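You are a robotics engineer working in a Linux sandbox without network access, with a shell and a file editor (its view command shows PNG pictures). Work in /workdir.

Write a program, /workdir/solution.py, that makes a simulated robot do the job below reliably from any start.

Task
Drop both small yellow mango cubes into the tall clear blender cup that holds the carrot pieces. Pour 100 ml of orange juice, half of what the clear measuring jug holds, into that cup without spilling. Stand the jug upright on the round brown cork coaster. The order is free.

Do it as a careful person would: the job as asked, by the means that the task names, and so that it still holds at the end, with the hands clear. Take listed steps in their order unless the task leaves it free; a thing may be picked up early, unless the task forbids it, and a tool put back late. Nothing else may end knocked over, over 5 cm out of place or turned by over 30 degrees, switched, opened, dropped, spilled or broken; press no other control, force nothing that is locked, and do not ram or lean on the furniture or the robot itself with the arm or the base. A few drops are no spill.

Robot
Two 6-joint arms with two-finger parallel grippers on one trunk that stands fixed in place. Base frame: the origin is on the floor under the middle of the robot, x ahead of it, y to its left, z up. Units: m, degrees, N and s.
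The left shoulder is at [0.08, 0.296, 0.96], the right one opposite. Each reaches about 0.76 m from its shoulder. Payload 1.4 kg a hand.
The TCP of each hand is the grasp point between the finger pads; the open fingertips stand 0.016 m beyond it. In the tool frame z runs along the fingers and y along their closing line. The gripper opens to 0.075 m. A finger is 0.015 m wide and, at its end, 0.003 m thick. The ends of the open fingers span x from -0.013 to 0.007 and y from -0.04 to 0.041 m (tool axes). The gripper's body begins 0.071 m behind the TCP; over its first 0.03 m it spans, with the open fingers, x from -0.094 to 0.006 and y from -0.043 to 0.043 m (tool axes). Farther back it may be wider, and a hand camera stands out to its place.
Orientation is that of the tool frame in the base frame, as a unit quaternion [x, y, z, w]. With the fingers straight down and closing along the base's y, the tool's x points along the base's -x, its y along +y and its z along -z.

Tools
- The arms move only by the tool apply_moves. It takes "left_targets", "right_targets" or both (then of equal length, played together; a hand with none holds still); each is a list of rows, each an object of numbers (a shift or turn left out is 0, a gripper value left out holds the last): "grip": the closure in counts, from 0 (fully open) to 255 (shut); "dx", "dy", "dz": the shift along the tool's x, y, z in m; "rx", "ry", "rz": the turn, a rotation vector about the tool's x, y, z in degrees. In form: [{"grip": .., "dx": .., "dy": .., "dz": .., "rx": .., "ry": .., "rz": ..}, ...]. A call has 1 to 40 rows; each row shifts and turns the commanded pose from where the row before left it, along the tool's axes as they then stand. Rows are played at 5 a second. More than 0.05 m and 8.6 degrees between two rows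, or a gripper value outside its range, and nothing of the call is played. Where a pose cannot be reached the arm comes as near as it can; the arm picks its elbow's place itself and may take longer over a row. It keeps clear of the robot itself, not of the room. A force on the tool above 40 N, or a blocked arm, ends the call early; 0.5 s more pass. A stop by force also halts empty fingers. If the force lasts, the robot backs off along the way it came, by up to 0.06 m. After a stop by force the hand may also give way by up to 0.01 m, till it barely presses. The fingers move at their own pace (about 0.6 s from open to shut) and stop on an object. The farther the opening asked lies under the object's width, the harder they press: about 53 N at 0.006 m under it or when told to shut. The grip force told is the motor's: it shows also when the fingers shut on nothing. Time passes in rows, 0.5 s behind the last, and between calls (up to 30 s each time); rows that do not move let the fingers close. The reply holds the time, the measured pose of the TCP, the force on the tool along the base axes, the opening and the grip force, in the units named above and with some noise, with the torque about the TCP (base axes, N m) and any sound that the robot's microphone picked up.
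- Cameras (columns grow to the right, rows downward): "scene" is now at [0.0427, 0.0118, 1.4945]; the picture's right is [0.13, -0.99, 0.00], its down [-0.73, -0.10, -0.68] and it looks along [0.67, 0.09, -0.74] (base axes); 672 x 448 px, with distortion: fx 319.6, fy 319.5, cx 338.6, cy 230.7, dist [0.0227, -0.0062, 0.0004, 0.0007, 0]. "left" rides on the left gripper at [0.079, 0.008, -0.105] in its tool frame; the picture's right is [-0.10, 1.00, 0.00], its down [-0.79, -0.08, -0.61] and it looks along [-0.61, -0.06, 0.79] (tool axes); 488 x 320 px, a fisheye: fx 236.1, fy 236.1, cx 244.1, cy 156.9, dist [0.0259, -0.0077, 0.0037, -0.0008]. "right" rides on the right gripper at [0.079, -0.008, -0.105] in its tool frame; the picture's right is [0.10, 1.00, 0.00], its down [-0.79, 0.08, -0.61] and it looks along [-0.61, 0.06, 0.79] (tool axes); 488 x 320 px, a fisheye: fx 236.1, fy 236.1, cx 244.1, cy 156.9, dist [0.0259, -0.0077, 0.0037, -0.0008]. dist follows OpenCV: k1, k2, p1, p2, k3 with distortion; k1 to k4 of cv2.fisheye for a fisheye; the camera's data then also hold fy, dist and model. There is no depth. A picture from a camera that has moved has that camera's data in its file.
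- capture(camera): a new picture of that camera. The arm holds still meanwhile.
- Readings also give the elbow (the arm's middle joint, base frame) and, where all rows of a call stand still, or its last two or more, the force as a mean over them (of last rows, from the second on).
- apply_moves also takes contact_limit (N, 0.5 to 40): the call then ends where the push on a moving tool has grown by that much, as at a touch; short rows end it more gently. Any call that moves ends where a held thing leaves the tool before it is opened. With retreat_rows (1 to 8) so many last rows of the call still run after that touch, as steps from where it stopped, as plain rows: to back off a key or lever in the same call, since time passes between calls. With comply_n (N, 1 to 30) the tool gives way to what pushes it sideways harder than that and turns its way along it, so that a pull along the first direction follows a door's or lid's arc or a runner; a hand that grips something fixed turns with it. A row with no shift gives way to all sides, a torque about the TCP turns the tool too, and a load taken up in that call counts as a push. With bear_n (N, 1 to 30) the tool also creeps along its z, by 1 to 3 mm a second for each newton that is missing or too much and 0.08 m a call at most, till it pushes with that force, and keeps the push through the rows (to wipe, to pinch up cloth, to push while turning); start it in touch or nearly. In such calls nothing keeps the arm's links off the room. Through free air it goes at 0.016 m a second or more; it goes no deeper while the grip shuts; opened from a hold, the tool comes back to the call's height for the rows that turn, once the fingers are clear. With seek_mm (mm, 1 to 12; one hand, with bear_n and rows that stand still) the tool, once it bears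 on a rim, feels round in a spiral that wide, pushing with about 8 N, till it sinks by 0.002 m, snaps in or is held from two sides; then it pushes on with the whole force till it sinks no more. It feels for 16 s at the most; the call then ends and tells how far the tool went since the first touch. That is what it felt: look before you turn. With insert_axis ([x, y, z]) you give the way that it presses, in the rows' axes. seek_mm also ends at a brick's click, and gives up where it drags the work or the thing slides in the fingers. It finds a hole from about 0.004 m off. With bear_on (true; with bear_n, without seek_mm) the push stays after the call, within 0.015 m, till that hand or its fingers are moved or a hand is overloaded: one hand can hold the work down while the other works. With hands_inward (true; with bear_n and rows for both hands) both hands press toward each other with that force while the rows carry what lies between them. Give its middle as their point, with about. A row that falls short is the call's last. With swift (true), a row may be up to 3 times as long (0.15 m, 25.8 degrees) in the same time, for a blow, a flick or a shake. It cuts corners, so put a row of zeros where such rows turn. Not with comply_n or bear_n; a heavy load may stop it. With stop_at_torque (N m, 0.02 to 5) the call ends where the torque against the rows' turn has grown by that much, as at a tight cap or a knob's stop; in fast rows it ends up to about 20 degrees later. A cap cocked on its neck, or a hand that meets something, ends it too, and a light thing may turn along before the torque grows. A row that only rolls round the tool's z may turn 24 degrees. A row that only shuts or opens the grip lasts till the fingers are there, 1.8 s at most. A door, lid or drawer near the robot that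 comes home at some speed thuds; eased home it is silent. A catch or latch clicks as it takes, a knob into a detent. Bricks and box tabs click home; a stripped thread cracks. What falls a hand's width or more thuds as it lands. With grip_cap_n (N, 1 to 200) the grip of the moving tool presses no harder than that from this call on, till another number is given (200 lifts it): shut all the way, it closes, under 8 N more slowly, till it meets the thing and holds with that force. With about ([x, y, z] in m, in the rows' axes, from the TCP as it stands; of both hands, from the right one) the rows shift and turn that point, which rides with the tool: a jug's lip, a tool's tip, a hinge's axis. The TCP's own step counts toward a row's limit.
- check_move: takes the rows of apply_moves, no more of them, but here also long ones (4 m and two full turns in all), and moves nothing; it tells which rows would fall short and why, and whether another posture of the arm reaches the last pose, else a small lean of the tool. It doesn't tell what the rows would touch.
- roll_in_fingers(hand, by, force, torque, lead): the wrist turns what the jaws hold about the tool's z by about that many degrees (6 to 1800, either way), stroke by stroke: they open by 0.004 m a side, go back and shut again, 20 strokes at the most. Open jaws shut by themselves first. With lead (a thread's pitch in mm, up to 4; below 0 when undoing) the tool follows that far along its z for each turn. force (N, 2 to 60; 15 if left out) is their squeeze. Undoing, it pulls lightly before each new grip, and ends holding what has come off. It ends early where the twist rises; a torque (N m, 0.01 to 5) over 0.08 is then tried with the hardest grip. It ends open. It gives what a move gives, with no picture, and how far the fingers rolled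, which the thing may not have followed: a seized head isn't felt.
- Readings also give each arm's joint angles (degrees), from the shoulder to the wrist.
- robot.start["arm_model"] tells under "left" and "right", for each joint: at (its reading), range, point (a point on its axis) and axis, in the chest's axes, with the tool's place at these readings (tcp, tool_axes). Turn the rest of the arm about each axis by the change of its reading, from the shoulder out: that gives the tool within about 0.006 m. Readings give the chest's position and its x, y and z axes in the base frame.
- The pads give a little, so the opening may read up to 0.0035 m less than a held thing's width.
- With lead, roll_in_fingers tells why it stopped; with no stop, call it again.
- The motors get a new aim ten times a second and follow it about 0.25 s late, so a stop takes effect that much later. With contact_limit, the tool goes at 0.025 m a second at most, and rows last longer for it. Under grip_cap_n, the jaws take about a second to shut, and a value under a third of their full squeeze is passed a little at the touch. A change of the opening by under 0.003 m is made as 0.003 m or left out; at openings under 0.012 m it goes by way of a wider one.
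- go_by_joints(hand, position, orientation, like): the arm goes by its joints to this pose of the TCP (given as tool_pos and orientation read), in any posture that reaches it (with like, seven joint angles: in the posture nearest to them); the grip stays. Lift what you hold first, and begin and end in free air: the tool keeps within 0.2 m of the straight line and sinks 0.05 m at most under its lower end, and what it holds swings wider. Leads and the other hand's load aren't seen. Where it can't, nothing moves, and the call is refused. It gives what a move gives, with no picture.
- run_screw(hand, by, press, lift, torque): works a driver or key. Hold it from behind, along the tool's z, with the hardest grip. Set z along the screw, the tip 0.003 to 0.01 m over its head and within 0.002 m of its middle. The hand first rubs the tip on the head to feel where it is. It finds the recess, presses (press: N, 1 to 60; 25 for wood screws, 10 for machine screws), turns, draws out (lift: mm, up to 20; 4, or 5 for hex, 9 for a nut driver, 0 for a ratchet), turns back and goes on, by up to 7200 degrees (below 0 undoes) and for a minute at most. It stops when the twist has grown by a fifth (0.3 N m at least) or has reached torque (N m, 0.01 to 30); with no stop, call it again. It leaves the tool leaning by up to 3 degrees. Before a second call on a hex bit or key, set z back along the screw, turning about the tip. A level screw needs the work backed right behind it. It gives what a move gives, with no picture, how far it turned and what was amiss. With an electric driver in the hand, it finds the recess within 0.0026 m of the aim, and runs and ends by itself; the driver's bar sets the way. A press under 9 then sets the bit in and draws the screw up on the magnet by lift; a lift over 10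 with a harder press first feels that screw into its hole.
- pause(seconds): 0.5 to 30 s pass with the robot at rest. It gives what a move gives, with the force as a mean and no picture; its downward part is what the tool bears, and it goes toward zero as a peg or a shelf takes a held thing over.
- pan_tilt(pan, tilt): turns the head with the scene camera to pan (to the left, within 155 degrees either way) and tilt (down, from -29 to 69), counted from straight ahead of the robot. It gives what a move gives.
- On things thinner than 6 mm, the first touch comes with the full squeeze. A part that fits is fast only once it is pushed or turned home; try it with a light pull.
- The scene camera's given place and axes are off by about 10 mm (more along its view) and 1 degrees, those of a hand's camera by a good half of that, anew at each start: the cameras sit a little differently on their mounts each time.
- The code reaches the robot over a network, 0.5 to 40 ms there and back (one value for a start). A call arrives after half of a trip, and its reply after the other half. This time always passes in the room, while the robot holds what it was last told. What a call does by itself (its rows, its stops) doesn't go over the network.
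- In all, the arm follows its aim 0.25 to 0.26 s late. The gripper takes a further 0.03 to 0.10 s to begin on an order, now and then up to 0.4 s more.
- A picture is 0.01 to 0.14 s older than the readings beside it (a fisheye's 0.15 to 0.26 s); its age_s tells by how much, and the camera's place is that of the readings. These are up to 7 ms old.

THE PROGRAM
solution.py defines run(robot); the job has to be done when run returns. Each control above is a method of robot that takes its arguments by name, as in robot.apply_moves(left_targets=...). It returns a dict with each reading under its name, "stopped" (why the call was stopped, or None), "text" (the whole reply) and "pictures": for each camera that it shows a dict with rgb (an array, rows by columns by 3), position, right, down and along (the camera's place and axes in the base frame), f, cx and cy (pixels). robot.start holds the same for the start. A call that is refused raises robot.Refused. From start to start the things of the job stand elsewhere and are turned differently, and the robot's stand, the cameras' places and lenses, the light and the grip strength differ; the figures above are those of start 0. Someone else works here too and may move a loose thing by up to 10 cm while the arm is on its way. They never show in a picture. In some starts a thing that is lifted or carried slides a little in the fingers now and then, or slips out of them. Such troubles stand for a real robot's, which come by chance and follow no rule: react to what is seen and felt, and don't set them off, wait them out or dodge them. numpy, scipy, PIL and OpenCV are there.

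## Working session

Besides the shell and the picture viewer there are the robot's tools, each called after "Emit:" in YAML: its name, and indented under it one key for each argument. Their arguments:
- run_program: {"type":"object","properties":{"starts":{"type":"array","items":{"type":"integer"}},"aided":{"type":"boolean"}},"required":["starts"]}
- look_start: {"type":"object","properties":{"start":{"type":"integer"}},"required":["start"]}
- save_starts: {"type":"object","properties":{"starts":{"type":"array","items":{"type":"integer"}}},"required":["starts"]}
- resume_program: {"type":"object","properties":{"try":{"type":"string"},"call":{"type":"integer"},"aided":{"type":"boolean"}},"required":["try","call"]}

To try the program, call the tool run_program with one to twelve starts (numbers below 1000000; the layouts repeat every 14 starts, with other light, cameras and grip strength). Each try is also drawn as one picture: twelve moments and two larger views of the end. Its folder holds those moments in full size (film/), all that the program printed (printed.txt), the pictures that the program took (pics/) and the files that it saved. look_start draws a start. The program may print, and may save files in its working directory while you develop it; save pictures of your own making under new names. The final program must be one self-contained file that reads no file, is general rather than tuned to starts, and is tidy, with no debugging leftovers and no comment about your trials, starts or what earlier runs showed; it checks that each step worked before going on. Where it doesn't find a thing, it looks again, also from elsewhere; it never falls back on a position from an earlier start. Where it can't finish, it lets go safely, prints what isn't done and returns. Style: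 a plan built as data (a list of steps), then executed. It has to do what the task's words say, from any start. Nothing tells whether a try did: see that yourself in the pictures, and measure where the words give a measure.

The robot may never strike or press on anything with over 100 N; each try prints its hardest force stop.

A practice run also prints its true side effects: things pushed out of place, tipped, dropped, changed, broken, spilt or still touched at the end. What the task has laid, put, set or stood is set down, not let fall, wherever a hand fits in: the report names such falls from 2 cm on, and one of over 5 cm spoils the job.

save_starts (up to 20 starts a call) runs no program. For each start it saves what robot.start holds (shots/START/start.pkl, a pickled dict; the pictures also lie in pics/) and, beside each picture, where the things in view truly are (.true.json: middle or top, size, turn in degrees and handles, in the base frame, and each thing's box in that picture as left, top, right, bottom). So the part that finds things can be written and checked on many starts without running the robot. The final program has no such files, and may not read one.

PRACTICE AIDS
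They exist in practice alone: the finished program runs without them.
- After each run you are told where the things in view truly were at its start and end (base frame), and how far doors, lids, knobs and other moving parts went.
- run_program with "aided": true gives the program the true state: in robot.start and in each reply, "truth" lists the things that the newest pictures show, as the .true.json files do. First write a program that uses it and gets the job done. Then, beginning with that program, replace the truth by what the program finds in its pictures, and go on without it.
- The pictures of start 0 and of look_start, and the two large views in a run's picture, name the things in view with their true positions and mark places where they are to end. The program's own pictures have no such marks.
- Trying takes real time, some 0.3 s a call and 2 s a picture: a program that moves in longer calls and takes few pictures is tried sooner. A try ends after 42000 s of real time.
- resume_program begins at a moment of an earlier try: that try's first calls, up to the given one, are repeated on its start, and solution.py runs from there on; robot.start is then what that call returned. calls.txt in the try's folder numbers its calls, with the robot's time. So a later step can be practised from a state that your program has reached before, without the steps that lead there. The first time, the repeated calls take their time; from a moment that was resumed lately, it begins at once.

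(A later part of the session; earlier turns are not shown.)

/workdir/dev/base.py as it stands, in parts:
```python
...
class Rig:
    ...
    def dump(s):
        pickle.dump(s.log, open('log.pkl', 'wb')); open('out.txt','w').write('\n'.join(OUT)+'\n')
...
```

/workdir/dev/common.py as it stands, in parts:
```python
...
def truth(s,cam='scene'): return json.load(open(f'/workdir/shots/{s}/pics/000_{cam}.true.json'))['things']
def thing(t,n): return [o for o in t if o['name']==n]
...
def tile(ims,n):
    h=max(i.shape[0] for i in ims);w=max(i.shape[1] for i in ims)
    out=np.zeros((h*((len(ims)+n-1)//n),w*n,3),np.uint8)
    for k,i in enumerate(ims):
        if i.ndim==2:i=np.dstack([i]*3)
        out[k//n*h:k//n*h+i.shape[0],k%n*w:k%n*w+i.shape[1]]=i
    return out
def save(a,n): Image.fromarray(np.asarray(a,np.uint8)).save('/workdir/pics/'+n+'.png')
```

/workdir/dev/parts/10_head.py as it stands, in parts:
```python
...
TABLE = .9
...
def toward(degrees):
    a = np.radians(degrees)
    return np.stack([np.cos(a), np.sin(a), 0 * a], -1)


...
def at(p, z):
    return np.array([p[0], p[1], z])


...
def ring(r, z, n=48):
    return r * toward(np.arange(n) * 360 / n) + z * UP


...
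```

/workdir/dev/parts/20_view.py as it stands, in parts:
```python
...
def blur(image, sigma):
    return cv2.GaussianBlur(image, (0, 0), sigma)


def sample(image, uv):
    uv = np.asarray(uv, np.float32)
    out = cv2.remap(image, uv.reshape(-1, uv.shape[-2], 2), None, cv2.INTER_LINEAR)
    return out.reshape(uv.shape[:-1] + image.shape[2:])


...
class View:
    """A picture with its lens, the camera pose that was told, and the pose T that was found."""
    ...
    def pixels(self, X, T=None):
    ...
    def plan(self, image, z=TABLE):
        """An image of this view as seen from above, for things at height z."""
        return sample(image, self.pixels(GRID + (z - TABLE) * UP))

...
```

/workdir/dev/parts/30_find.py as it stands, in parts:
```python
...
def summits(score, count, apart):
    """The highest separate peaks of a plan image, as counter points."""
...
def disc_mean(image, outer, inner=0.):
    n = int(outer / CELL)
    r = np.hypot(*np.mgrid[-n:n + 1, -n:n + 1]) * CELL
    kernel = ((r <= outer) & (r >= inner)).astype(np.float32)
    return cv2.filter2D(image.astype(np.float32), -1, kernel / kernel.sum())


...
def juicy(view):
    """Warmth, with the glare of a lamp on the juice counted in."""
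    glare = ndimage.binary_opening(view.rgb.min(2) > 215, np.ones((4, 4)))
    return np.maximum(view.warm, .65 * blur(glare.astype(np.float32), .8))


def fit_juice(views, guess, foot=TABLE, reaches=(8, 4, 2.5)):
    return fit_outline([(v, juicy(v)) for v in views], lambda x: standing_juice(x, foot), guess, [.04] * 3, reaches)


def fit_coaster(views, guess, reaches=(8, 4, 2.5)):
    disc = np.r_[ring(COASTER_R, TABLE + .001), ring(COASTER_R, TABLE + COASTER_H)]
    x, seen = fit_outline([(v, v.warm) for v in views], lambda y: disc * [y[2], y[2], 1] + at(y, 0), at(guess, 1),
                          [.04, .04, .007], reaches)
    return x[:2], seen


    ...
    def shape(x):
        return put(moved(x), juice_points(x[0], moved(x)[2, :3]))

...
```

```bash
cd /workdir/dev; cat > tdisc2.py <<'E'
from lab import *
from PIL import Image
import os
from multiprocessing import Pool
def load(p):
    d=json.load(open(p[:-3]+'json'));d['rgb']=np.array(Image.open(p).convert('RGB'));v=View(d);v.raw=d;return v
def true_places(s):
    s=s if os.path.exists(f'/workdir/shots/{s}') else s%14
    T=sum((truth(s,c) for c in ('scene','left','right')),[])
    j,c=thing(T,'measuring jug'),thing(T,'coaster')
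    return (np.array(j[0]['centre'][:2])-.018*toward(j[0]['yaw'])[:2] if j else None),(np.array(c[0]['centre'][:2]) if c else None)
def items():
    out=[(int(p.split('/')[3]),p) for p in glob.glob('/workdir/shots/*/pics/000_*.png')]
    done=set()
    for run in sorted(glob.glob('/workdir/runs/*_start*'),reverse=True):
        s=int(run.split('start')[-1]);F=[p for p in sorted(glob.glob(run+'/pics/0[01]*.png')) if '/000_' not in p]
        sc=[p for p in F if p.endswith('013_scene.png')]
        if s in done or not sc: continue
        done.add(s);out+=[(s,p) for p in F if p<=sc[0] and not p.split('/')[-1].startswith(('001','007'))]
    return sorted(out)
def feats(item):
    s,path=item;view=load(path);tj,tc=true_places(s)
    gl=ndimage.binary_opening(view.rgb.min(2) > 215, np.ones((4, 4))).astype(np.float32)
    tan = view.plan(((juicy(view) > .25) & (np.abs(view.tint + .02) < .07)).astype(np.float32), TABLE + .012)
    grey = np.log(view.rgb.mean(2) + 20)
    rough = np.abs(blur(grey, .6) - blur(grey, 1.8));out=[]
    for p in summits(disc_mean(tan, .054) - disc_mean(tan, .08, .064) - .25, 6, .07):
        inside, around = (view.pixels(np.r_[ring(r, .01), ring(r + .015, .01)] + p) for r in (.015, .085))
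        ri,ra=sample(rough, inside),sample(rough, around)
        x,seen=fit_juice([view], at(p, .025));c,cs=fit_coaster([view],p)
        kind='jug' if tj is not None and norm(p[:2]-tj)<.055 else 'coaster' if tc is not None and norm(p[:2]-tc)<.055 else 'other'
        u=view.pixels(p);w=int(max(np.ptp(around,axis=0).max()*.8,20))
        out.append(dict(s=s,path=path,fish=view.fisheye,kind=kind,p=p[:2],warm=np.percentile(sample(view.warm, inside), 60),rough=np.median(ri)/(np.median(ra)+1e-4),
            glare=sample(gl,view.pixels(np.r_[ring(.015,.025),ring(.03,.025)]+p)).mean(),x=x,seen=seen,cs=cs,tint=np.median(sample(view.tint, inside)),
            crop=cv2.resize(cv2.getRectSubPix(view.raw['rgb'],(min(w,400),)*2,(float(np.clip(u[0],0,gl.shape[1]-1)),float(np.clip(u[1],0,gl.shape[0]-1)))),(110,110),interpolation=cv2.INTER_CUBIC)))
    return out
if __name__=='__main__':
    I=items();print(len(I))
    with Pool(os.cpu_count()) as P: F=sum(P.map(feats,I),[])
    pickle.dump(F,open('discs2.pkl','wb'))
E
nproc; OMP_NUM_THREADS=1 timeout 560 python tdisc2.py; cat > tdisc3.py <<'E'
from lab import *
F=pickle.load(open('discs2.pkl','rb'));ims=[]
for fish in False,True:
  for kind in 'jug','coaster','other':
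    G=[f for f in F if f['fish']==fish and f['kind']==kind and max(f['seen'],f['cs'])>.5]
    if not G: continue
    print('hand' if fish else 'head',kind,len(G),*[f"{n} {100*np.percentile(v,[0,5,50,95,100])}" for n,v in (('w-rough',[f['warm']-f['rough'] for f in G]),('glare',[f['glare'] for f in G]),('level',[10*f['x'][2] for f in G]))],sep='  ')
    for f in G:
        j=f['warm']-f['rough']>.37
        got='jug' if j and f['seen']>.55 and .006<f['x'][2]<.07 else 'coaster' if not j and f['cs']>.5 and f['tint']<0 else 'other'
        if got!=kind:
            print('    ',f['s'],f['path'][-13:],kind,'as',got,f['p']*1000,'warm %.2f rough %.2f glare %.2f level %.0f seen %.2f cs %.2f tint %.3f'%(f['warm'],f['rough'],f['glare'],f['x'][2]*1000,f['seen'],f['cs'],f['tint']))
            im=f['crop'].copy();cv2.putText(im,f"{f['s']} {kind[0]}>{got[0]}",(2,12),0,.45,(0,255,0));ims.append(im)
save(tile(ims,10),'z')
E
python tdisc3.py
```

```text
2
507
head  jug  121  w-rough [-40.4  19.9  70.3  78.   79. ]  glare [ 0.   0.   0.  49.4 87.1]  level [22.2 25.1 32.2 37.5 40.1]
     12 000_scene.png jug as coaster [628. 224.] warm 0.64 rough 0.50 glare 0.50 level 24 seen 0.81 cs 0.59 tint -0.008
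     18 000_scene.png jug as coaster [594. 258.] warm 0.59 rough 0.31 glare 0.45 level 29 seen 0.66 cs 0.53 tint -0.018
     40 000_scene.png jug as other [630. 192.] warm 0.30 rough 0.40 glare 0.81 level 23 seen 0.71 cs 0.56 tint 0.000
     60 013_scene.png jug as coaster [568. 250.] warm 0.73 rough 0.42 glare 0.34 level 22 seen 0.72 cs 0.60 tint -0.013
     1006 000_scene.png jug as coaster [644. 212.] warm 0.11 rough 0.40 glare 0.87 level 25 seen 0.79 cs 0.51 tint -0.019
     1012 000_scene.png jug as coaster [612. 254.] warm 0.64 rough 0.38 glare 0.46 level 30 seen 0.71 cs 0.55 tint -0.006
     1020 000_scene.png jug as coaster [620. 218.] warm 0.58 rough 0.33 glare 0.63 level 23 seen 0.84 cs 0.57 tint -0.015
     1034 000_scene.png jug as other [650. 212.] warm 0.16 rough 0.56 glare 0.87 level 28 seen 0.74 cs 0.49 tint -0.008
     1048 000_scene.png jug as coaster [614. 222.] warm 0.66 rough 0.63 glare 0.40 level 26 seen 0.80 cs 0.60 tint -0.004
     1054 000_scene.png jug as coaster [586. 252.] warm 0.70 rough 0.50 glare 0.31 level 25 seen 0.68 cs 0.55 tint -0.012
     1082 000_scene.png jug as coaster [604. 238.] warm 0.62 rough 0.37 glare 0.49 level 29 seen 0.75 cs 0.55 tint -0.011
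     1110 000_scene.png jug as coaster [596. 256.] warm 0.48 rough 0.44 glare 0.62 level 29 seen 0.89 cs 0.59 tint -0.008
head  coaster  125  w-rough [-65.8 -24.8   7.   20.   25.4]  glare [0. 0. 0. 0. 0.]  level [-10.9  -8.5  13.8  18.2  20.4]
     8 000_scene.png coaster as other [ 430. -274.] warm 0.49 rough 0.79 glare 0.00 level -7 seen 0.51 cs 0.50 tint -0.017
head  other  11  w-rough [18.8 21.2 27.9 39.2 44.6]  glare [0. 0. 0. 0. 0.]  level [-1.3  3.1 63.7 70.2 73.3]
hand  jug  230  w-rough [-285.1 -130.1   41.7   70.7   82.7]  glare [0. 0. 0. 0. 0.]  level [-48.  -27.   29.8  38.5  41.8]
     1 006_right.png jug as coaster [556. 108.] warm 0.73 rough 0.52 glare 0.00 level 32 seen 1.00 cs 0.62 tint -0.007
     1 011_right.png jug as coaster [558. 122.] warm 0.76 rough 0.43 glare 0.00 level 34 seen 1.00 cs 0.75 tint -0.001
     1 000_right.png jug as coaster [556. 108.] warm 0.71 rough 0.43 glare 0.00 level 32 seen 0.99 cs 0.61 tint -0.005
     3 /003_left.png jug as coaster [462. 136.] warm 0.82 rough 0.54 glare 0.00 level 35 seen 0.78 cs 0.55 tint -0.023
     3 006_right.png jug as other [438. 136.] warm 0.46 rough 1.67 glare 0.00 level -32 seen 0.54 cs 0.39 tint 0.015
     3 009_right.png jug as other [438. 158.] warm 0.54 rough 0.27 glare 0.00 level 31 seen 0.96 cs 0.47 tint 0.008
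     3 /000_left.png jug as other [444. 120.] warm 0.81 rough 0.49 glare 0.00 level 33 seen 0.53 cs 0.30 tint -0.028
     3 000_right.png jug as other [438. 138.] warm 0.43 rough 1.69 glare 0.00 level -32 seen 0.54 cs 0.39 tint 0.012
     4 006_right.png jug as other [552. 240.] warm 0.45 rough 2.46 glare 0.00 level 29 seen 0.51 cs 0.30 tint 0.012
     4 009_right.png jug as other [600. 294.] warm 0.50 rough 1.97 glare 0.00 level 31 seen 0.69 cs 0.44 tint 0.009
     4 009_right.png jug as other [556. 230.] warm 0.82 rough 0.91 glare 0.00 level 31 seen 0.69 cs 0.41 tint 0.008
     6 006_right.png jug as other [570. 320.] warm 0.71 rough 1.12 glare 0.00 level 11 seen 0.53 cs 0.54 tint 0.008
     6 000_right.png jug as other [570. 320.] warm 0.69 rough 1.52 glare 0.00 level 11 seen 0.53 cs 0.54 tint 0.007
     7 /003_left.png jug as coaster [548. 408.] warm 0.69 rough 1.06 glare 0.00 level 35 seen 0.76 cs 0.56 tint -0.002
     8 000_right.png jug as other [608. 284.] warm 0.73 rough 3.18 glare 0.00 level -18 seen 0.65 cs 0.20 tint -0.029
     9 006_right.png jug as other [578. 158.] warm 0.42 rough 0.92 glare 0.00 level 29 seen 0.86 cs 0.59 tint 0.013
     9 011_right.png jug as other [574. 154.] warm 0.44 rough 1.13 glare 0.00 level 29 seen 0.99 cs 0.64 tint 0.014
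     9 000_right.png jug as other [576. 156.] warm 0.38 rough 0.97 glare 0.00 level 29 seen 0.82 cs 0.60 tint 0.012
     10 011_right.png jug as coaster [450. 332.] warm 0.83 rough 0.58 glare 0.00 level 10 seen 0.82 cs 0.81 tint -0.024
     11 /005_left.png jug as other [408. 232.] warm 0.78 rough 0.33 glare 0.00 level -38 seen 0.72 cs 0.16 tint 0.004
     15 000_right.png jug as other [576. 142.] warm 0.38 rough 0.86 glare 0.00 level 30 seen 0.94 cs 0.59 tint 0.010
     16 000_right.png jug as other [530. 270.] warm 0.80 rough 0.97 glare 0.00 level 11 seen 0.53 cs 0.49 tint -0.018
     17 /003_left.png jug as other [446. 134.] warm 0.85 rough 0.97 glare 0.00 level 39 seen 0.66 cs 0.49 tint -0.018
     17 009_right.png jug as other [438. 124.] warm 0.54 rough 0.20 glare 0.00 level 27 seen 0.94 cs 0.50 tint 0.007
     18 /000_left.png jug as other [548. 262.] warm 0.72 rough 0.26 glare 0.00 level -19 seen 0.55 cs 0.38 tint -0.013
     23 /003_left.png jug as other [508. 200.] warm 0.86 rough 0.44 glare 0.00 level -39 seen 0.61 cs 0.60 tint 0.008
     24 009_right.png jug as other [456. 340.] warm 0.50 rough 0.67 glare 0.00 level 31 seen 1.00 cs 0.49 tint 0.011
     24 009_right.png jug as coaster [426. 270.] warm 0.81 rough 0.44 glare 0.00 level 31 seen 1.00 cs 0.68 tint -0.017
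     25 /003_left.png jug as other [418. 218.] warm 0.60 rough 0.69 glare 0.00 level -48 seen 0.66 cs 0.21 tint 0.006
     25 /005_left.png jug as other [424. 222.] warm 0.80 rough 0.58 glare 0.00 level 32 seen 0.95 cs 0.55 tint 0.005
     29 /003_left.png jug as other [558. 138.] warm 0.86 rough 0.55 glare 0.00 level 39 seen 0.78 cs 0.47 tint 0.002
     29 006_right.png jug as other [558. 106.] warm 0.69 rough 0.66 glare 0.00 level 34 seen 1.00 cs 0.68 tint 0.005
     29 011_right.png jug as other [568. 126.] warm 0.69 rough 0.44 glare 0.00 level 37 seen 0.96 cs 0.71 tint 0.011
     31 006_right.png jug as other [430. 102.] warm 0.40 rough 1.58 glare 0.00 level -25 seen 0.69 cs 0.41 tint -0.001
     31 009_right.png jug as other [440. 130.] warm 0.59 rough 0.28 glare 0.00 level 28 seen 0.99 cs 0.49 tint -0.001
     32 /005_left.png jug as other [560. 266.] warm 0.68 rough 0.72 glare 0.00 level 20 seen 0.65 cs 0.50 tint -0.009
     32 009_right.png jug as other [568. 280.] warm 0.49 rough 1.54 glare 0.00 level 29 seen 0.70 cs 0.42 tint 0.008
     35 /003_left.png jug as coaster [560. 402.] warm 0.69 rough 0.40 glare 0.00 level 31 seen 0.66 cs 0.56 tint -0.009
     37 /003_left.png jug as other [530. 180.] warm 0.82 rough 0.54 glare 0.00 level 34 seen 0.99 cs 0.57 tint 0.006
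     37 /005_left.png jug as other [584. 152.] warm 0.60 rough 0.24 glare 0.00 level 31 seen 0.84 cs 0.53 tint 0.001
     37 /005_left.png jug as other [528. 194.] warm 0.87 rough 0.66 glare 0.00 level 31 seen 0.84 cs 0.53 tint 0.002
     37 006_right.png jug as other [580. 140.] warm 0.40 rough 1.27 glare 0.00 level 29 seen 0.84 cs 0.57 tint 0.018
     37 011_right.png jug as other [594. 162.] warm 0.42 rough 1.20 glare 0.00 level 30 seen 1.00 cs 0.68 tint 0.021
     39 /003_left.png jug as other [412. 208.] warm 0.64 rough 0.41 glare 0.00 level 35 seen 0.88 cs 0.54 tint 0.008
     39 /005_left.png jug as other [422. 218.] warm 0.78 rough 0.39 glare 0.00 level -42 seen 0.71 cs 0.53 tint 0.009
     42 /005_left.png jug as coaster [416. 226.] warm 0.87 rough 0.68 glare 0.00 level -44 seen 0.72 cs 0.51 tint -0.002
     43 /005_left.png jug as coaster [532. 176.] warm 0.85 rough 0.51 glare 0.00 level 32 seen 0.97 cs 0.64 tint -0.004
     43 006_right.png jug as coaster [556. 116.] warm 0.71 rough 0.61 glare 0.00 level 34 seen 1.00 cs 0.62 tint -0.008
     43 011_right.png jug as coaster [556. 124.] warm 0.74 rough 0.47 glare 0.00 level 35 seen 1.00 cs 0.71 tint -0.002
     43 000_right.png jug as coaster [556. 116.] warm 0.71 rough 0.75 glare 0.00 level 34 seen 1.00 cs 0.64 tint -0.006
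     44 /005_left.png jug as other [472. 272.] warm 0.86 rough 0.39 glare 0.00 level -38 seen 0.69 cs 0.15 tint 0.001
     44 006_right.png jug as coaster [534. 272.] warm 0.78 rough 0.88 glare 0.00 level 10 seen 0.54 cs 0.53 tint -0.021
     44 011_right.png jug as coaster [522. 266.] warm 0.80 rough 0.43 glare 0.00 level 9 seen 0.85 cs 0.88 tint -0.011
     45 /003_left.png jug as other [436. 134.] warm 0.84 rough 0.53 glare 0.00 level 35 seen 0.75 cs 0.50 tint -0.016
     45 009_right.png jug as other [440. 126.] warm 0.57 rough 0.20 glare 0.00 level 28 seen 0.99 cs 0.53 tint 0.008
     46 009_right.png jug as other [562. 274.] warm 0.52 rough 1.31 glare 0.00 level 29 seen 0.71 cs 0.44 tint 0.013
     48 006_right.png jug as other [566. 312.] warm 0.71 rough 1.16 glare 0.00 level 36 seen 0.55 cs 0.54 tint 0.007
     49 /003_left.png jug as coaster [558. 416.] warm 0.76 rough 0.55 glare 0.00 level 33 seen 0.76 cs 0.57 tint -0.005
     49 009_right.png jug as other [582. 348.] warm 0.49 rough 1.83 glare 0.00 level 12 seen 0.57 cs 0.40 tint -0.030
     51 006_right.png jug as other [552. 122.] warm 0.42 rough 1.15 glare 0.00 level 26 seen 0.84 cs 0.50 tint 0.020
     51 011_right.png jug as other [556. 124.] warm 0.46 rough 1.01 glare 0.00 level 26 seen 0.88 cs 0.56 tint 0.024
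     52 009_right.png jug as coaster [438. 286.] warm 0.80 rough 0.47 glare 0.00 level 34 seen 1.00 cs 0.66 tint -0.018
     53 /003_left.png jug as other [428. 206.] warm 0.62 rough 0.55 glare 0.00 level -46 seen 0.68 cs 0.09 tint 0.007
     53 /005_left.png jug as other [438. 208.] warm 0.78 rough 0.43 glare 0.00 level 33 seen 0.96 cs 0.56 tint 0.007
     56 /005_left.png jug as coaster [422. 212.] warm 0.87 rough 0.58 glare 0.00 level 34 seen 0.94 cs 0.55 tint -0.005
     57 /005_left.png jug as other [570. 138.] warm 0.64 rough 0.29 glare 0.00 level 32 seen 0.93 cs 0.42 tint 0.000
     57 006_right.png jug as other [564. 128.] warm 0.69 rough 0.76 glare 0.00 level 36 seen 1.00 cs 0.69 tint 0.004
     57 011_right.png jug as other [574. 148.] warm 0.70 rough 0.63 glare 0.00 level 39 seen 0.93 cs 0.71 tint 0.014
     58 009_right.png jug as coaster [506. 278.] warm 0.82 rough 0.46 glare 0.00 level 36 seen 1.00 cs 0.70 tint -0.016
     59 /003_left.png jug as coaster [438. 140.] warm 0.87 rough 0.65 glare 0.00 level 33 seen 0.70 cs 0.57 tint -0.010
     59 006_right.png jug as other [424. 108.] warm 0.45 rough 1.88 glare 0.00 level -26 seen 0.61 cs 0.42 tint 0.008
     60 009_right.png jug as other [546. 248.] warm 0.86 rough 0.64 glare 0.00 level 32 seen 0.70 cs 0.45 tint 0.006
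     62 009_right.png jug as other [538. 308.] warm 0.75 rough 0.50 glare 0.00 level 37 seen 1.00 cs 0.71 tint 0.011
     1003 000_right.png jug as other [578. 168.] warm 0.38 rough 1.03 glare 0.00 level 30 seen 0.78 cs 0.59 tint 0.009
     1003 000_right.png jug as other [538. 110.] warm 0.74 rough 0.54 glare 0.00 level 4 seen 0.75 cs 0.59 tint 0.005
     1006 000_right.png jug as coaster [634. 198.] warm 0.62 rough 1.32 glare 0.00 level 30 seen 0.75 cs 0.51 tint -0.004
     1007 000_right.png jug as other [578. 218.] warm 0.61 rough 3.46 glare 0.00 level 27 seen 0.62 cs 0.42 tint -0.001
     1008 /000_left.png jug as other [416. 182.] warm 0.81 rough 0.61 glare 0.00 level 39 seen 0.57 cs 0.33 tint -0.016
     1009 000_right.png jug as other [572. 130.] warm 0.42 rough 0.81 glare 0.00 level 29 seen 0.85 cs 0.57 tint 0.007
     1011 /000_left.png jug as other [448. 102.] warm 0.86 rough 0.61 glare 0.00 level 35 seen 0.51 cs 0.31 tint -0.037
     1011 000_right.png jug as other [440. 122.] warm 0.43 rough 1.37 glare 0.00 level -28 seen 0.64 cs 0.45 tint 0.007
     1014 000_right.png jug as coaster [574. 318.] warm 0.72 rough 1.24 glare 0.00 level 11 seen 0.57 cs 0.55 tint -0.004
     1017 000_right.png jug as other [572. 144.] warm 0.38 rough 1.37 glare 0.00 level 28 seen 0.84 cs 0.56 tint 0.014
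     1020 000_right.png jug as other [656. 238.] warm 0.78 rough 1.17 glare 0.00 level 23 seen 0.62 cs 0.42 tint -0.017
     1021 000_right.png jug as other [544. 168.] warm 0.69 rough 3.03 glare 0.00 level 23 seen 0.70 cs 0.44 tint -0.009
     1023 000_right.png jug as coaster [556. 130.] warm 0.69 rough 0.70 glare 0.00 level 5 seen 0.75 cs 0.71 tint -0.005
     1025 /000_left.png jug as other [446. 102.] warm 0.84 rough 0.43 glare 0.00 level 36 seen 0.53 cs 0.33 tint -0.036
     1025 000_right.png jug as other [432. 122.] warm 0.43 rough 1.98 glare 0.00 level -29 seen 0.57 cs 0.40 tint 0.003
     1028 000_right.png jug as other [546. 278.] warm 0.71 rough 0.95 glare 0.00 level 8 seen 0.61 cs 0.60 tint 0.002
     1031 000_right.png jug as other [544. 118.] warm 0.41 rough 1.14 glare 0.00 level 25 seen 0.81 cs 0.46 tint 0.011
     1034 000_right.png jug as other [668. 234.] warm 0.77 rough 0.54 glare 0.00 level 23 seen 0.78 cs 0.46 tint -0.030
     1037 /000_left.png jug as other [548. 164.] warm 0.70 rough 0.37 glare 0.00 level 32 seen 0.51 cs 0.40 tint -0.017
     1037 000_right.png jug as other [558. 114.] warm 0.67 rough 0.58 glare 0.00 level 34 seen 1.00 cs 0.68 tint 0.005
     1039 000_right.png jug as other [428. 108.] warm 0.40 rough 1.63 glare 0.00 level -26 seen 0.66 cs 0.29 tint 0.008
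     1044 000_right.png jug as other [586. 272.] warm 0.80 rough 0.51 glare 0.00 level 20 seen 0.54 cs 0.34 tint -0.041
     1045 000_right.png jug as other [552. 116.] warm 0.39 rough 1.29 glare 0.00 level 26 seen 0.84 cs 0.51 tint 0.012
     1048 000_right.png jug as other [614. 180.] warm 0.68 rough 1.01 glare 0.00 level 26 seen 0.69 cs 0.47 tint -0.003
     1049 000_right.png jug as other [540. 170.] warm 0.68 rough 1.83 glare 0.00 level 22 seen 0.69 cs 0.44 tint 0.000
     1049 000_right.png jug as other [594. 248.] warm 0.76 rough 0.39 glare 0.00 level 22 seen 0.69 cs 0.44 tint -0.015
     1051 /000_left.png jug as other [562. 154.] warm 0.72 rough 0.38 glare 0.00 level 32 seen 0.51 cs 0.31 tint -0.015
     1051 000_right.png jug as coaster [548. 100.] warm 0.72 rough 0.60 glare 0.00 level 31 seen 0.94 cs 0.61 tint -0.000
     1053 000_right.png jug as other [432. 118.] warm 0.44 rough 1.85 glare 0.00 level -28 seen 0.60 cs 0.42 tint 0.004
     1068 000_right.png jug as other [548. 254.] warm 0.40 rough 2.70 glare 0.00 level 30 seen 0.54 cs 0.31 tint 0.020
     1096 000_right.png jug as other [544. 226.] warm 0.42 rough 1.94 glare 0.00 level 28 seen 0.53 cs 0.33 tint 0.013
     1110 000_right.png jug as other [580. 274.] warm 0.41 rough 2.11 glare 0.00 level 31 seen 0.54 cs 0.38 tint 0.016
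hand  coaster  240  w-rough [-350.2  -83.2   -7.    22.3   29.8]  glare [0. 0. 0. 0. 0.]  level [-12.5  -8.8  -1.2  16.2  19.7]
     2 006_right.png coaster as other [ 356. -202.] warm 0.49 rough 1.00 glare 0.00 level 17 seen 0.76 cs 0.42 tint -0.022
     2 000_right.png coaster as other [ 356. -202.] warm 0.49 rough 0.91 glare 0.00 level 17 seen 0.76 cs 0.42 tint -0.021
     4 006_right.png coaster as other [ 426. -214.] warm 0.48 rough 0.58 glare 0.00 level 1 seen 0.60 cs 0.35 tint -0.024
     4 000_right.png coaster as other [ 426. -214.] warm 0.48 rough 0.66 glare 0.00 level 1 seen 0.60 cs 0.36 tint -0.024
< truncated lines 130-140 >
     62 /003_left.png coaster as other [376. 106.] warm 0.52 rough 0.56 glare 0.00 level 4 seen 1.00 cs 0.49 tint -0.019
     1000 /000_left.png coaster as other [380.  88.] warm 0.49 rough 0.63 glare 0.00 level 1 seen 0.79 cs 0.47 tint -0.026
     1001 /000_left.png coaster as other [392. 146.] warm 0.49 rough 0.61 glare 0.00 level 6 seen 0.57 cs 0.41 tint -0.022
     1006 /000_left.png coaster as other [436. -14.] warm 0.43 rough 1.11 glare 0.00 level 15 seen 0.78 cs 0.42 tint -0.023
     1009 /000_left.png coaster as other [ 432. -208.] warm 0.49 rough 1.28 glare 0.00 level -9 seen 0.62 cs 0.44 tint -0.031
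     1013 000_right.png coaster as other [ 470. -136.] warm 0.47 rough 0.66 glare 0.00 level 13 seen 0.68 cs 0.40 tint -0.019
     1015 /000_left.png coaster as other [396. 148.] warm 0.48 rough 0.51 glare 0.00 level 1 seen 0.60 cs 0.39 tint -0.027
     1021 /000_left.png coaster as other [ 562. -230.] warm 0.39 rough 3.89 glare 0.00 level 12 seen 0.60 cs 0.36 tint -0.016
     1027 000_right.png coaster as other [ 458. -148.] warm 0.46 rough 0.64 glare 0.00 level -7 seen 0.62 cs 0.49 tint -0.021
     1029 /000_left.png coaster as other [386. 142.] warm 0.49 rough 0.71 glare 0.00 level 8 seen 0.53 cs 0.50 tint -0.024
     1031 000_right.png coaster as other [ 388. -212.] warm 0.49 rough 0.63 glare 0.00 level 5 seen 0.68 cs 0.40 tint -0.019
     1041 000_right.png coaster as other [ 458. -136.] warm 0.46 rough 0.61 glare 0.00 level -9 seen 0.56 cs 0.35 tint -0.022
     1055 000_right.png coaster as other [ 462. -140.] warm 0.46 rough 0.58 glare 0.00 level -9 seen 0.62 cs 0.41 tint -0.018
     1068 000_right.png coaster as other [ 420. -212.] warm 0.47 rough 0.75 glare 0.00 level 0 seen 0.56 cs 0.40 tint -0.021
     1096 000_right.png coaster as other [ 418. -220.] warm 0.48 rough 0.69 glare 0.00 level 4 seen 0.64 cs 0.34 tint -0.023
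hand  other  657  w-rough [-525.  -265.5  -45.3   38.2   79.3]  glare [ 0.   0.   0.  22.1 99.7]  level [-42.2 -15.1  27.4  47.   73.5]
     0 /005_left.png other as jug [466. 158.] warm 0.86 rough 0.07 glare 0.00 level 36 seen 0.99 cs 0.42 tint -0.038
     0 011_right.png other as coaster [464.  34.] warm 0.53 rough 0.29 glare 0.00 level 21 seen 0.75 cs 0.51 tint -0.018
     1 /003_left.png other as jug [608. 134.] warm 0.72 rough 0.23 glare 0.00 level 34 seen 0.69 cs 0.39 tint -0.016
     1 /005_left.png other as jug [594. 136.] warm 0.66 rough 0.22 glare 0.00 level 33 seen 0.99 cs 0.46 tint -0.012
     1 009_right.png other as jug [590. 182.] warm 0.72 rough 0.27 glare 0.00 level 43 seen 0.78 cs 0.66 tint 0.003
     3 011_right.png other as coaster [ 456. -268.] warm 0.54 rough 0.38 glare 0.00 level 6 seen 0.81 cs 0.69 tint -0.021
     4 /003_left.png other as jug [534. 276.] warm 0.74 rough 0.17 glare 0.00 level 17 seen 0.74 cs 0.44 tint -0.013
     6 000_right.png other as coaster [820. 556.] warm 0.93 rough 1.27 glare 0.00 level 63 seen 0.38 cs 0.56 tint -0.013
     7 006_right.png other as coaster [794. 354.] warm 0.91 rough 1.13 glare 0.00 level 14 seen 0.51 cs 0.56 tint -0.023
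     7 011_right.png other as coaster [792. 322.] warm 0.90 rough 1.26 glare 0.00 level 6 seen 0.59 cs 0.54 tint -0.010
     7 000_right.png other as coaster [796. 356.] warm 0.92 rough 1.09 glare 0.00 level 14 seen 0.50 cs 0.54 tint -0.025
     9 /003_left.png other as jug [600. 158.] warm 0.70 rough 0.09 glare 0.00 level 33 seen 0.94 cs 0.45 tint -0.007
     9 /005_left.png other as jug [596. 160.] warm 0.65 rough 0.08 glare 0.00 level 31 seen 1.00 cs 0.44 tint -0.008
     10 /005_left.png other as coaster [ 518. -240.] warm 0.47 rough 2.05 glare 0.00 level -4 seen 0.96 cs 1.00 tint -0.023
     10 /005_left.png other as jug [546. 270.] warm 0.75 rough 0.36 glare 0.00 level 36 seen 0.94 cs 0.41 tint -0.013
     11 /005_left.png other as coaster [ 794. -158.] warm 0.45 rough 1.00 glare 0.00 level -23 seen 0.64 cs 0.55 tint -0.035
     11 011_right.png other as coaster [562. 208.] warm 0.78 rough 1.43 glare 0.00 level 22 seen 0.79 cs 0.56 tint -0.077
     12 000_right.png other as coaster [410. -54.] warm 0.45 rough 0.68 glare 0.00 level -0 seen 0.71 cs 0.51 tint -0.023
     15 000_right.png other as coaster [534.  86.] warm 0.71 rough 0.50 glare 0.00 level 30 seen 0.94 cs 0.59 tint -0.004
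     15 000_right.png other as coaster [850. 394.] warm 0.63 rough 2.46 glare 0.00 level 37 seen 0.57 cs 0.56 tint -0.134
     17 /005_left.png other as coaster [ 444. -130.] warm 0.47 rough 1.32 glare 0.00 level 4 seen 0.94 cs 0.51 tint -0.021
     17 009_right.png other as coaster [404.  62.] warm 0.75 rough 0.64 glare 0.00 level -31 seen 0.78 cs 0.54 tint -0.022
     17 011_right.png other as coaster [ 458. -274.] warm 0.52 rough 0.35 glare 0.00 level 4 seen 0.88 cs 0.55 tint -0.020
     18 000_right.png other as coaster [750. 492.] warm 0.30 rough 1.73 glare 0.00 level 25 seen 0.61 cs 0.51 tint -0.009
     18 000_right.png other as coaster [788. -48.] warm 0.56 rough 1.19 glare 0.00 level 27 seen 0.36 cs 0.53 tint -0.047
     20 009_right.png other as coaster [754. 504.] warm 0.57 rough 2.03 glare 0.00 level 41 seen 0.64 cs 0.53 tint -0.047
     20 011_right.png other as jug [582. 358.] warm 0.74 rough 0.31 glare 0.00 level 42 seen 0.80 cs 0.74 tint 0.009
     21 011_right.png other as coaster [354.  68.] warm 0.51 rough 0.76 glare 0.00 level 4 seen 0.85 cs 0.53 tint -0.014
     21 011_right.png other as coaster [844. 362.] warm 0.91 rough 1.38 glare 0.00 level 16 seen 0.54 cs 0.65 tint -0.011
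     23 /005_left.png other as coaster [ 402. -102.] warm 0.49 rough 0.90 glare 0.00 level 3 seen 1.00 cs 0.51 tint -0.024
     23 006_right.png other as jug [536.  60.] warm 0.75 rough 0.28 glare 0.00 level 27 seen 0.85 cs 0.54 tint 0.000
     23 011_right.png other as coaster [786. 304.] warm 0.36 rough 2.15 glare 0.00 level 34 seen 0.76 cs 0.51 tint -0.067
     24 /003_left.png other as coaster [ 508. -272.] warm 0.50 rough 0.62 glare 0.00 level 15 seen 0.94 cs 0.54 tint -0.024
     24 /005_left.png other as coaster [ 518. -266.] warm 0.48 rough 1.69 glare 0.00 level 13 seen 1.00 cs 1.00 tint -0.022
     24 /005_left.png other as jug [544. 258.] warm 0.83 rough 0.25 glare 0.00 level 36 seen 0.95 cs 0.44 tint -0.027
     24 006_right.png other as coaster [858. 612.] warm 0.48 rough 1.78 glare 0.00 level 44 seen 0.65 cs 0.53 tint -0.031
     25 011_right.png other as coaster [320.  38.] warm 0.88 rough 0.75 glare 0.00 level -10 seen 0.72 cs 0.57 tint -0.018
     25 011_right.png other as coaster [ 446. -286.] warm 0.52 rough 0.43 glare 0.00 level -1 seen 0.71 cs 0.62 tint -0.024
     25 011_right.png other as coaster [ 556. -170.] warm 0.75 rough 0.46 glare 0.00 level 4 seen 0.45 cs 0.51 tint -0.000
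     28 /005_left.png other as jug [478. 150.] warm 0.81 rough 0.14 glare 0.00 level 36 seen 0.95 cs 0.40 tint -0.034
     29 /003_left.png other as jug [620. 102.] warm 0.70 rough 0.24 glare 0.00 level 39 seen 0.80 cs 0.41 tint -0.008
     30 011_right.png other as coaster [826. 446.] warm 0.52 rough 1.59 glare 0.00 level 44 seen 0.85 cs 0.51 tint -0.039
     31 009_right.png other as coaster [406.  68.] warm 0.80 rough 0.50 glare 0.00 level -32 seen 0.78 cs 0.53 tint -0.014
     31 011_right.png other as coaster [388.  34.] warm 0.64 rough 0.63 glare 0.00 level 20 seen 0.74 cs 0.55 tint -0.010
     31 011_right.png other as coaster [ 456. -278.] warm 0.50 rough 0.35 glare 0.00 level 4 seen 0.96 cs 0.54 tint -0.016
     32 011_right.png other as coaster [712. 466.] warm 0.34 rough 1.57 glare 0.00 level 25 seen 0.61 cs 0.51 tint -0.008
     34 006_right.png other as coaster [806. 576.] warm 0.92 rough 1.92 glare 0.00 level 72 seen 0.28 cs 0.51 tint -0.028
     35 006_right.png other as coaster [828. 360.] warm 0.78 rough 1.91 glare 0.00 level 8 seen 0.54 cs 0.56 tint -0.006
     35 011_right.png other as coaster [366.  86.] warm 0.50 rough 0.58 glare 0.00 level 3 seen 0.89 cs 0.59 tint -0.013
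     37 /003_left.png other as jug [594. 150.] warm 0.67 rough 0.17 glare 0.00 level 34 seen 0.99 cs 0.50 tint -0.003
     38 /005_left.png other as coaster [ 514. -292.] warm 0.48 rough 1.61 glare 0.00 level 14 seen 0.90 cs 0.71 tint -0.023
     38 /005_left.png other as jug [546. 252.] warm 0.80 rough 0.20 glare 0.00 level 39 seen 0.89 cs 0.41 tint -0.029
     39 011_right.png other as coaster [322.  44.] warm 0.86 rough 0.58 glare 0.00 level 15 seen 0.70 cs 0.57 tint -0.022
     39 011_right.png other as coaster [ 444. -284.] warm 0.51 rough 0.41 glare 0.00 level -1 seen 0.74 cs 0.64 tint -0.020
     42 009_right.png other as jug [468. 268.] warm 0.89 rough 0.25 glare 0.00 level 42 seen 0.78 cs 0.68 tint -0.048
     43 /003_left.png other as jug [596. 124.] warm 0.71 rough 0.24 glare 0.00 level 35 seen 0.81 cs 0.46 tint -0.021
     43 /005_left.png other as coaster [ 420. -136.] warm 0.48 rough 1.51 glare 0.00 level 5 seen 1.00 cs 0.62 tint -0.020
     44 011_right.png other as coaster [838. 432.] warm 0.57 rough 1.41 glare 0.00 level 45 seen 0.70 cs 0.61 tint -0.038
     45 009_right.png other as coaster [400.  68.] warm 0.80 rough 0.49 glare 0.00 level -31 seen 0.76 cs 0.53 tint -0.027
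     45 011_right.png other as coaster [ 456. -278.] warm 0.53 rough 0.31 glare 0.00 level 4 seen 0.99 cs 0.55 tint -0.021
     46 /003_left.png other as coaster [ 422. -122.] warm 0.49 rough 0.92 glare 0.00 level 4 seen 0.81 cs 0.51 tint -0.024
     48 /005_left.png other as coaster [366. 112.] warm 0.52 rough 0.36 glare 0.00 level 4 seen 1.00 cs 0.51 tint -0.020
     48 011_right.png other as jug [574. 348.] warm 0.73 rough 0.33 glare 0.00 level 41 seen 0.90 cs 0.80 tint 0.018
     49 006_right.png other as coaster [772. 308.] warm 0.88 rough 1.30 glare 0.00 level 7 seen 0.50 cs 0.55 tint -0.013
     49 011_right.png other as coaster [798. 302.] warm 0.91 rough 1.79 glare 0.00 level 8 seen 0.59 cs 0.55 tint -0.012
     51 /003_left.png other as jug [608. 142.] warm 0.67 rough 0.16 glare 0.00 level 35 seen 0.94 cs 0.42 tint -0.007
     52 /003_left.png other as coaster [ 498. -272.] warm 0.49 rough 0.88 glare 0.00 level 14 seen 0.97 cs 0.65 tint -0.022
     52 /005_left.png other as coaster [ 512. -254.] warm 0.48 rough 1.80 glare 0.00 level -5 seen 0.93 cs 1.00 tint -0.020
     52 /005_left.png other as jug [536. 260.] warm 0.79 rough 0.30 glare 0.00 level 36 seen 0.91 cs 0.40 tint -0.024
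     53 /003_left.png other as jug [486. 166.] warm 0.80 rough 0.12 glare 0.00 level 34 seen 0.93 cs 0.39 tint -0.028
     53 /005_left.png other as jug [488. 158.] warm 0.78 rough 0.14 glare 0.00 level 33 seen 0.96 cs 0.42 tint -0.030
     53 011_right.png other as coaster [324.  44.] warm 0.86 rough 0.85 glare 0.00 level 16 seen 0.70 cs 0.57 tint -0.020
     53 011_right.png other as coaster [ 442. -294.] warm 0.52 rough 0.39 glare 0.00 level -0 seen 0.74 cs 0.64 tint -0.020
     56 /005_left.png other as jug [472. 162.] warm 0.87 rough 0.18 glare 0.00 level 34 seen 0.95 cs 0.42 tint -0.037
     56 009_right.png other as jug [492. 356.] warm 0.54 rough 0.17 glare 0.00 level 40 seen 0.90 cs 0.50 tint 0.009
     56 011_right.png other as coaster [454.  22.] warm 0.55 rough 0.32 glare 0.00 level 19 seen 0.85 cs 0.51 tint -0.020
     56 011_right.png other as coaster [506. 332.] warm 0.90 rough 0.78 glare 0.00 level 49 seen 0.69 cs 0.62 tint -0.042
     57 /003_left.png other as jug [598. 118.] warm 0.68 rough 0.20 glare 0.00 level 37 seen 0.96 cs 0.39 tint -0.003
     57 /005_left.png other as coaster [ 402. -134.] warm 0.49 rough 1.58 glare 0.00 level 5 seen 1.00 cs 0.68 tint -0.020
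     59 011_right.png other as coaster [ 446. -280.] warm 0.54 rough 0.44 glare 0.00 level 4 seen 0.85 cs 0.53 tint -0.022
     60 /003_left.png other as coaster [ 428. -124.] warm 0.49 rough 0.78 glare 0.00 level 4 seen 0.93 cs 0.55 tint -0.027
     60 011_right.png other as coaster [748. 528.] warm 0.35 rough 1.39 glare 0.00 level 28 seen 0.64 cs 0.54 tint -0.001
     62 011_right.png other as coaster [450. 140.] warm 0.55 rough 0.37 glare 0.00 level 17 seen 0.89 cs 0.51 tint -0.017
     63 006_right.png other as coaster [816. 360.] warm 0.81 rough 1.98 glare 0.00 level 12 seen 0.56 cs 0.57 tint -0.021
     63 011_right.png other as coaster [356.  80.] warm 0.52 rough 0.47 glare 0.00 level 4 seen 0.85 cs 0.56 tint -0.015
     63 011_right.png other as coaster [828. 354.] warm 0.82 rough 2.06 glare 0.00 level -0 seen 0.64 cs 0.68 tint -0.007
     1004 000_right.png other as coaster [764. 408.] warm 0.49 rough 1.30 glare 0.00 level 43 seen 0.59 cs 0.51 tint -0.025
     1004 000_right.png other as coaster [708. 366.] warm 0.39 rough 2.00 glare 0.00 level 43 seen 0.57 cs 0.51 tint -0.006
     1005 /000_left.png other as coaster [ 508. -202.] warm 0.45 rough 0.45 glare 0.00 level -0 seen 1.00 cs 0.89 tint -0.028
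     1006 000_right.png other as jug [676. 254.] warm 0.76 rough 0.26 glare 0.00 level 30 seen 0.76 cs 0.51 tint -0.016
     1006 000_right.png other as jug [720. 310.] warm 0.75 rough 0.21 glare 0.00 level 30 seen 0.76 cs 0.51 tint -0.007
     1006 000_right.png other as coaster [762. 366.] warm 0.75 rough 1.06 glare 0.00 level 30 seen 0.76 cs 0.51 tint -0.019
     1007 /000_left.png other as coaster [ 500. -140.] warm 0.39 rough 5.27 glare 0.00 level -1 seen 0.70 cs 0.65 tint -0.017
     1009 000_right.png other as coaster [842. 400.] warm 0.51 rough 2.23 glare 0.00 level -40 seen 0.62 cs 0.55 tint -0.080
     1014 000_right.png other as coaster [824. 542.] warm 0.90 rough 1.56 glare 0.00 level 74 seen 0.40 cs 0.51 tint -0.029
     1015 000_right.png other as coaster [826. 388.] warm 0.86 rough 1.80 glare 0.00 level 14 seen 0.50 cs 0.55 tint -0.026
     1018 000_right.png other as coaster [786. 448.] warm 0.43 rough 1.28 glare 0.00 level 45 seen 0.72 cs 0.53 tint -0.021
     1020 000_right.png other as coaster [404. -36.] warm 0.44 rough 0.58 glare 0.00 level -0 seen 0.74 cs 0.65 tint -0.018
     1022 /000_left.png other as coaster [ 856. -344.] warm 0.46 rough 1.08 glare 0.00 level 32 seen 0.62 cs 0.64 tint -0.044
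     1028 000_right.png other as coaster [850. 664.] warm 0.50 rough 5.02 glare 0.00 level 32 seen 0.55 cs 0.51 tint -0.034
     1029 000_right.png other as coaster [858. 418.] warm 0.80 rough 2.01 glare 0.00 level 17 seen 0.56 cs 0.54 tint -0.024
     1039 000_right.png other as coaster [686. 232.] warm 0.48 rough 2.45 glare 0.00 level 30 seen 0.76 cs 0.51 tint -0.049
     1040 000_right.png other as coaster [766. 454.] warm 0.44 rough 0.90 glare 0.00 level -18 seen 0.75 cs 0.59 tint -0.001
     1042 000_right.png other as coaster [830. 556.] warm 0.94 rough 0.99 glare 0.00 level 71 seen 0.36 cs 0.56 tint -0.018
     1043 000_right.png other as coaster [856. 406.] warm 0.77 rough 1.75 glare 0.00 level 13 seen 0.56 cs 0.59 tint -0.009
     1048 000_right.png other as jug [666. 250.] warm 0.77 rough 0.25 glare 0.00 level 26 seen 0.69 cs 0.47 tint -0.015
```

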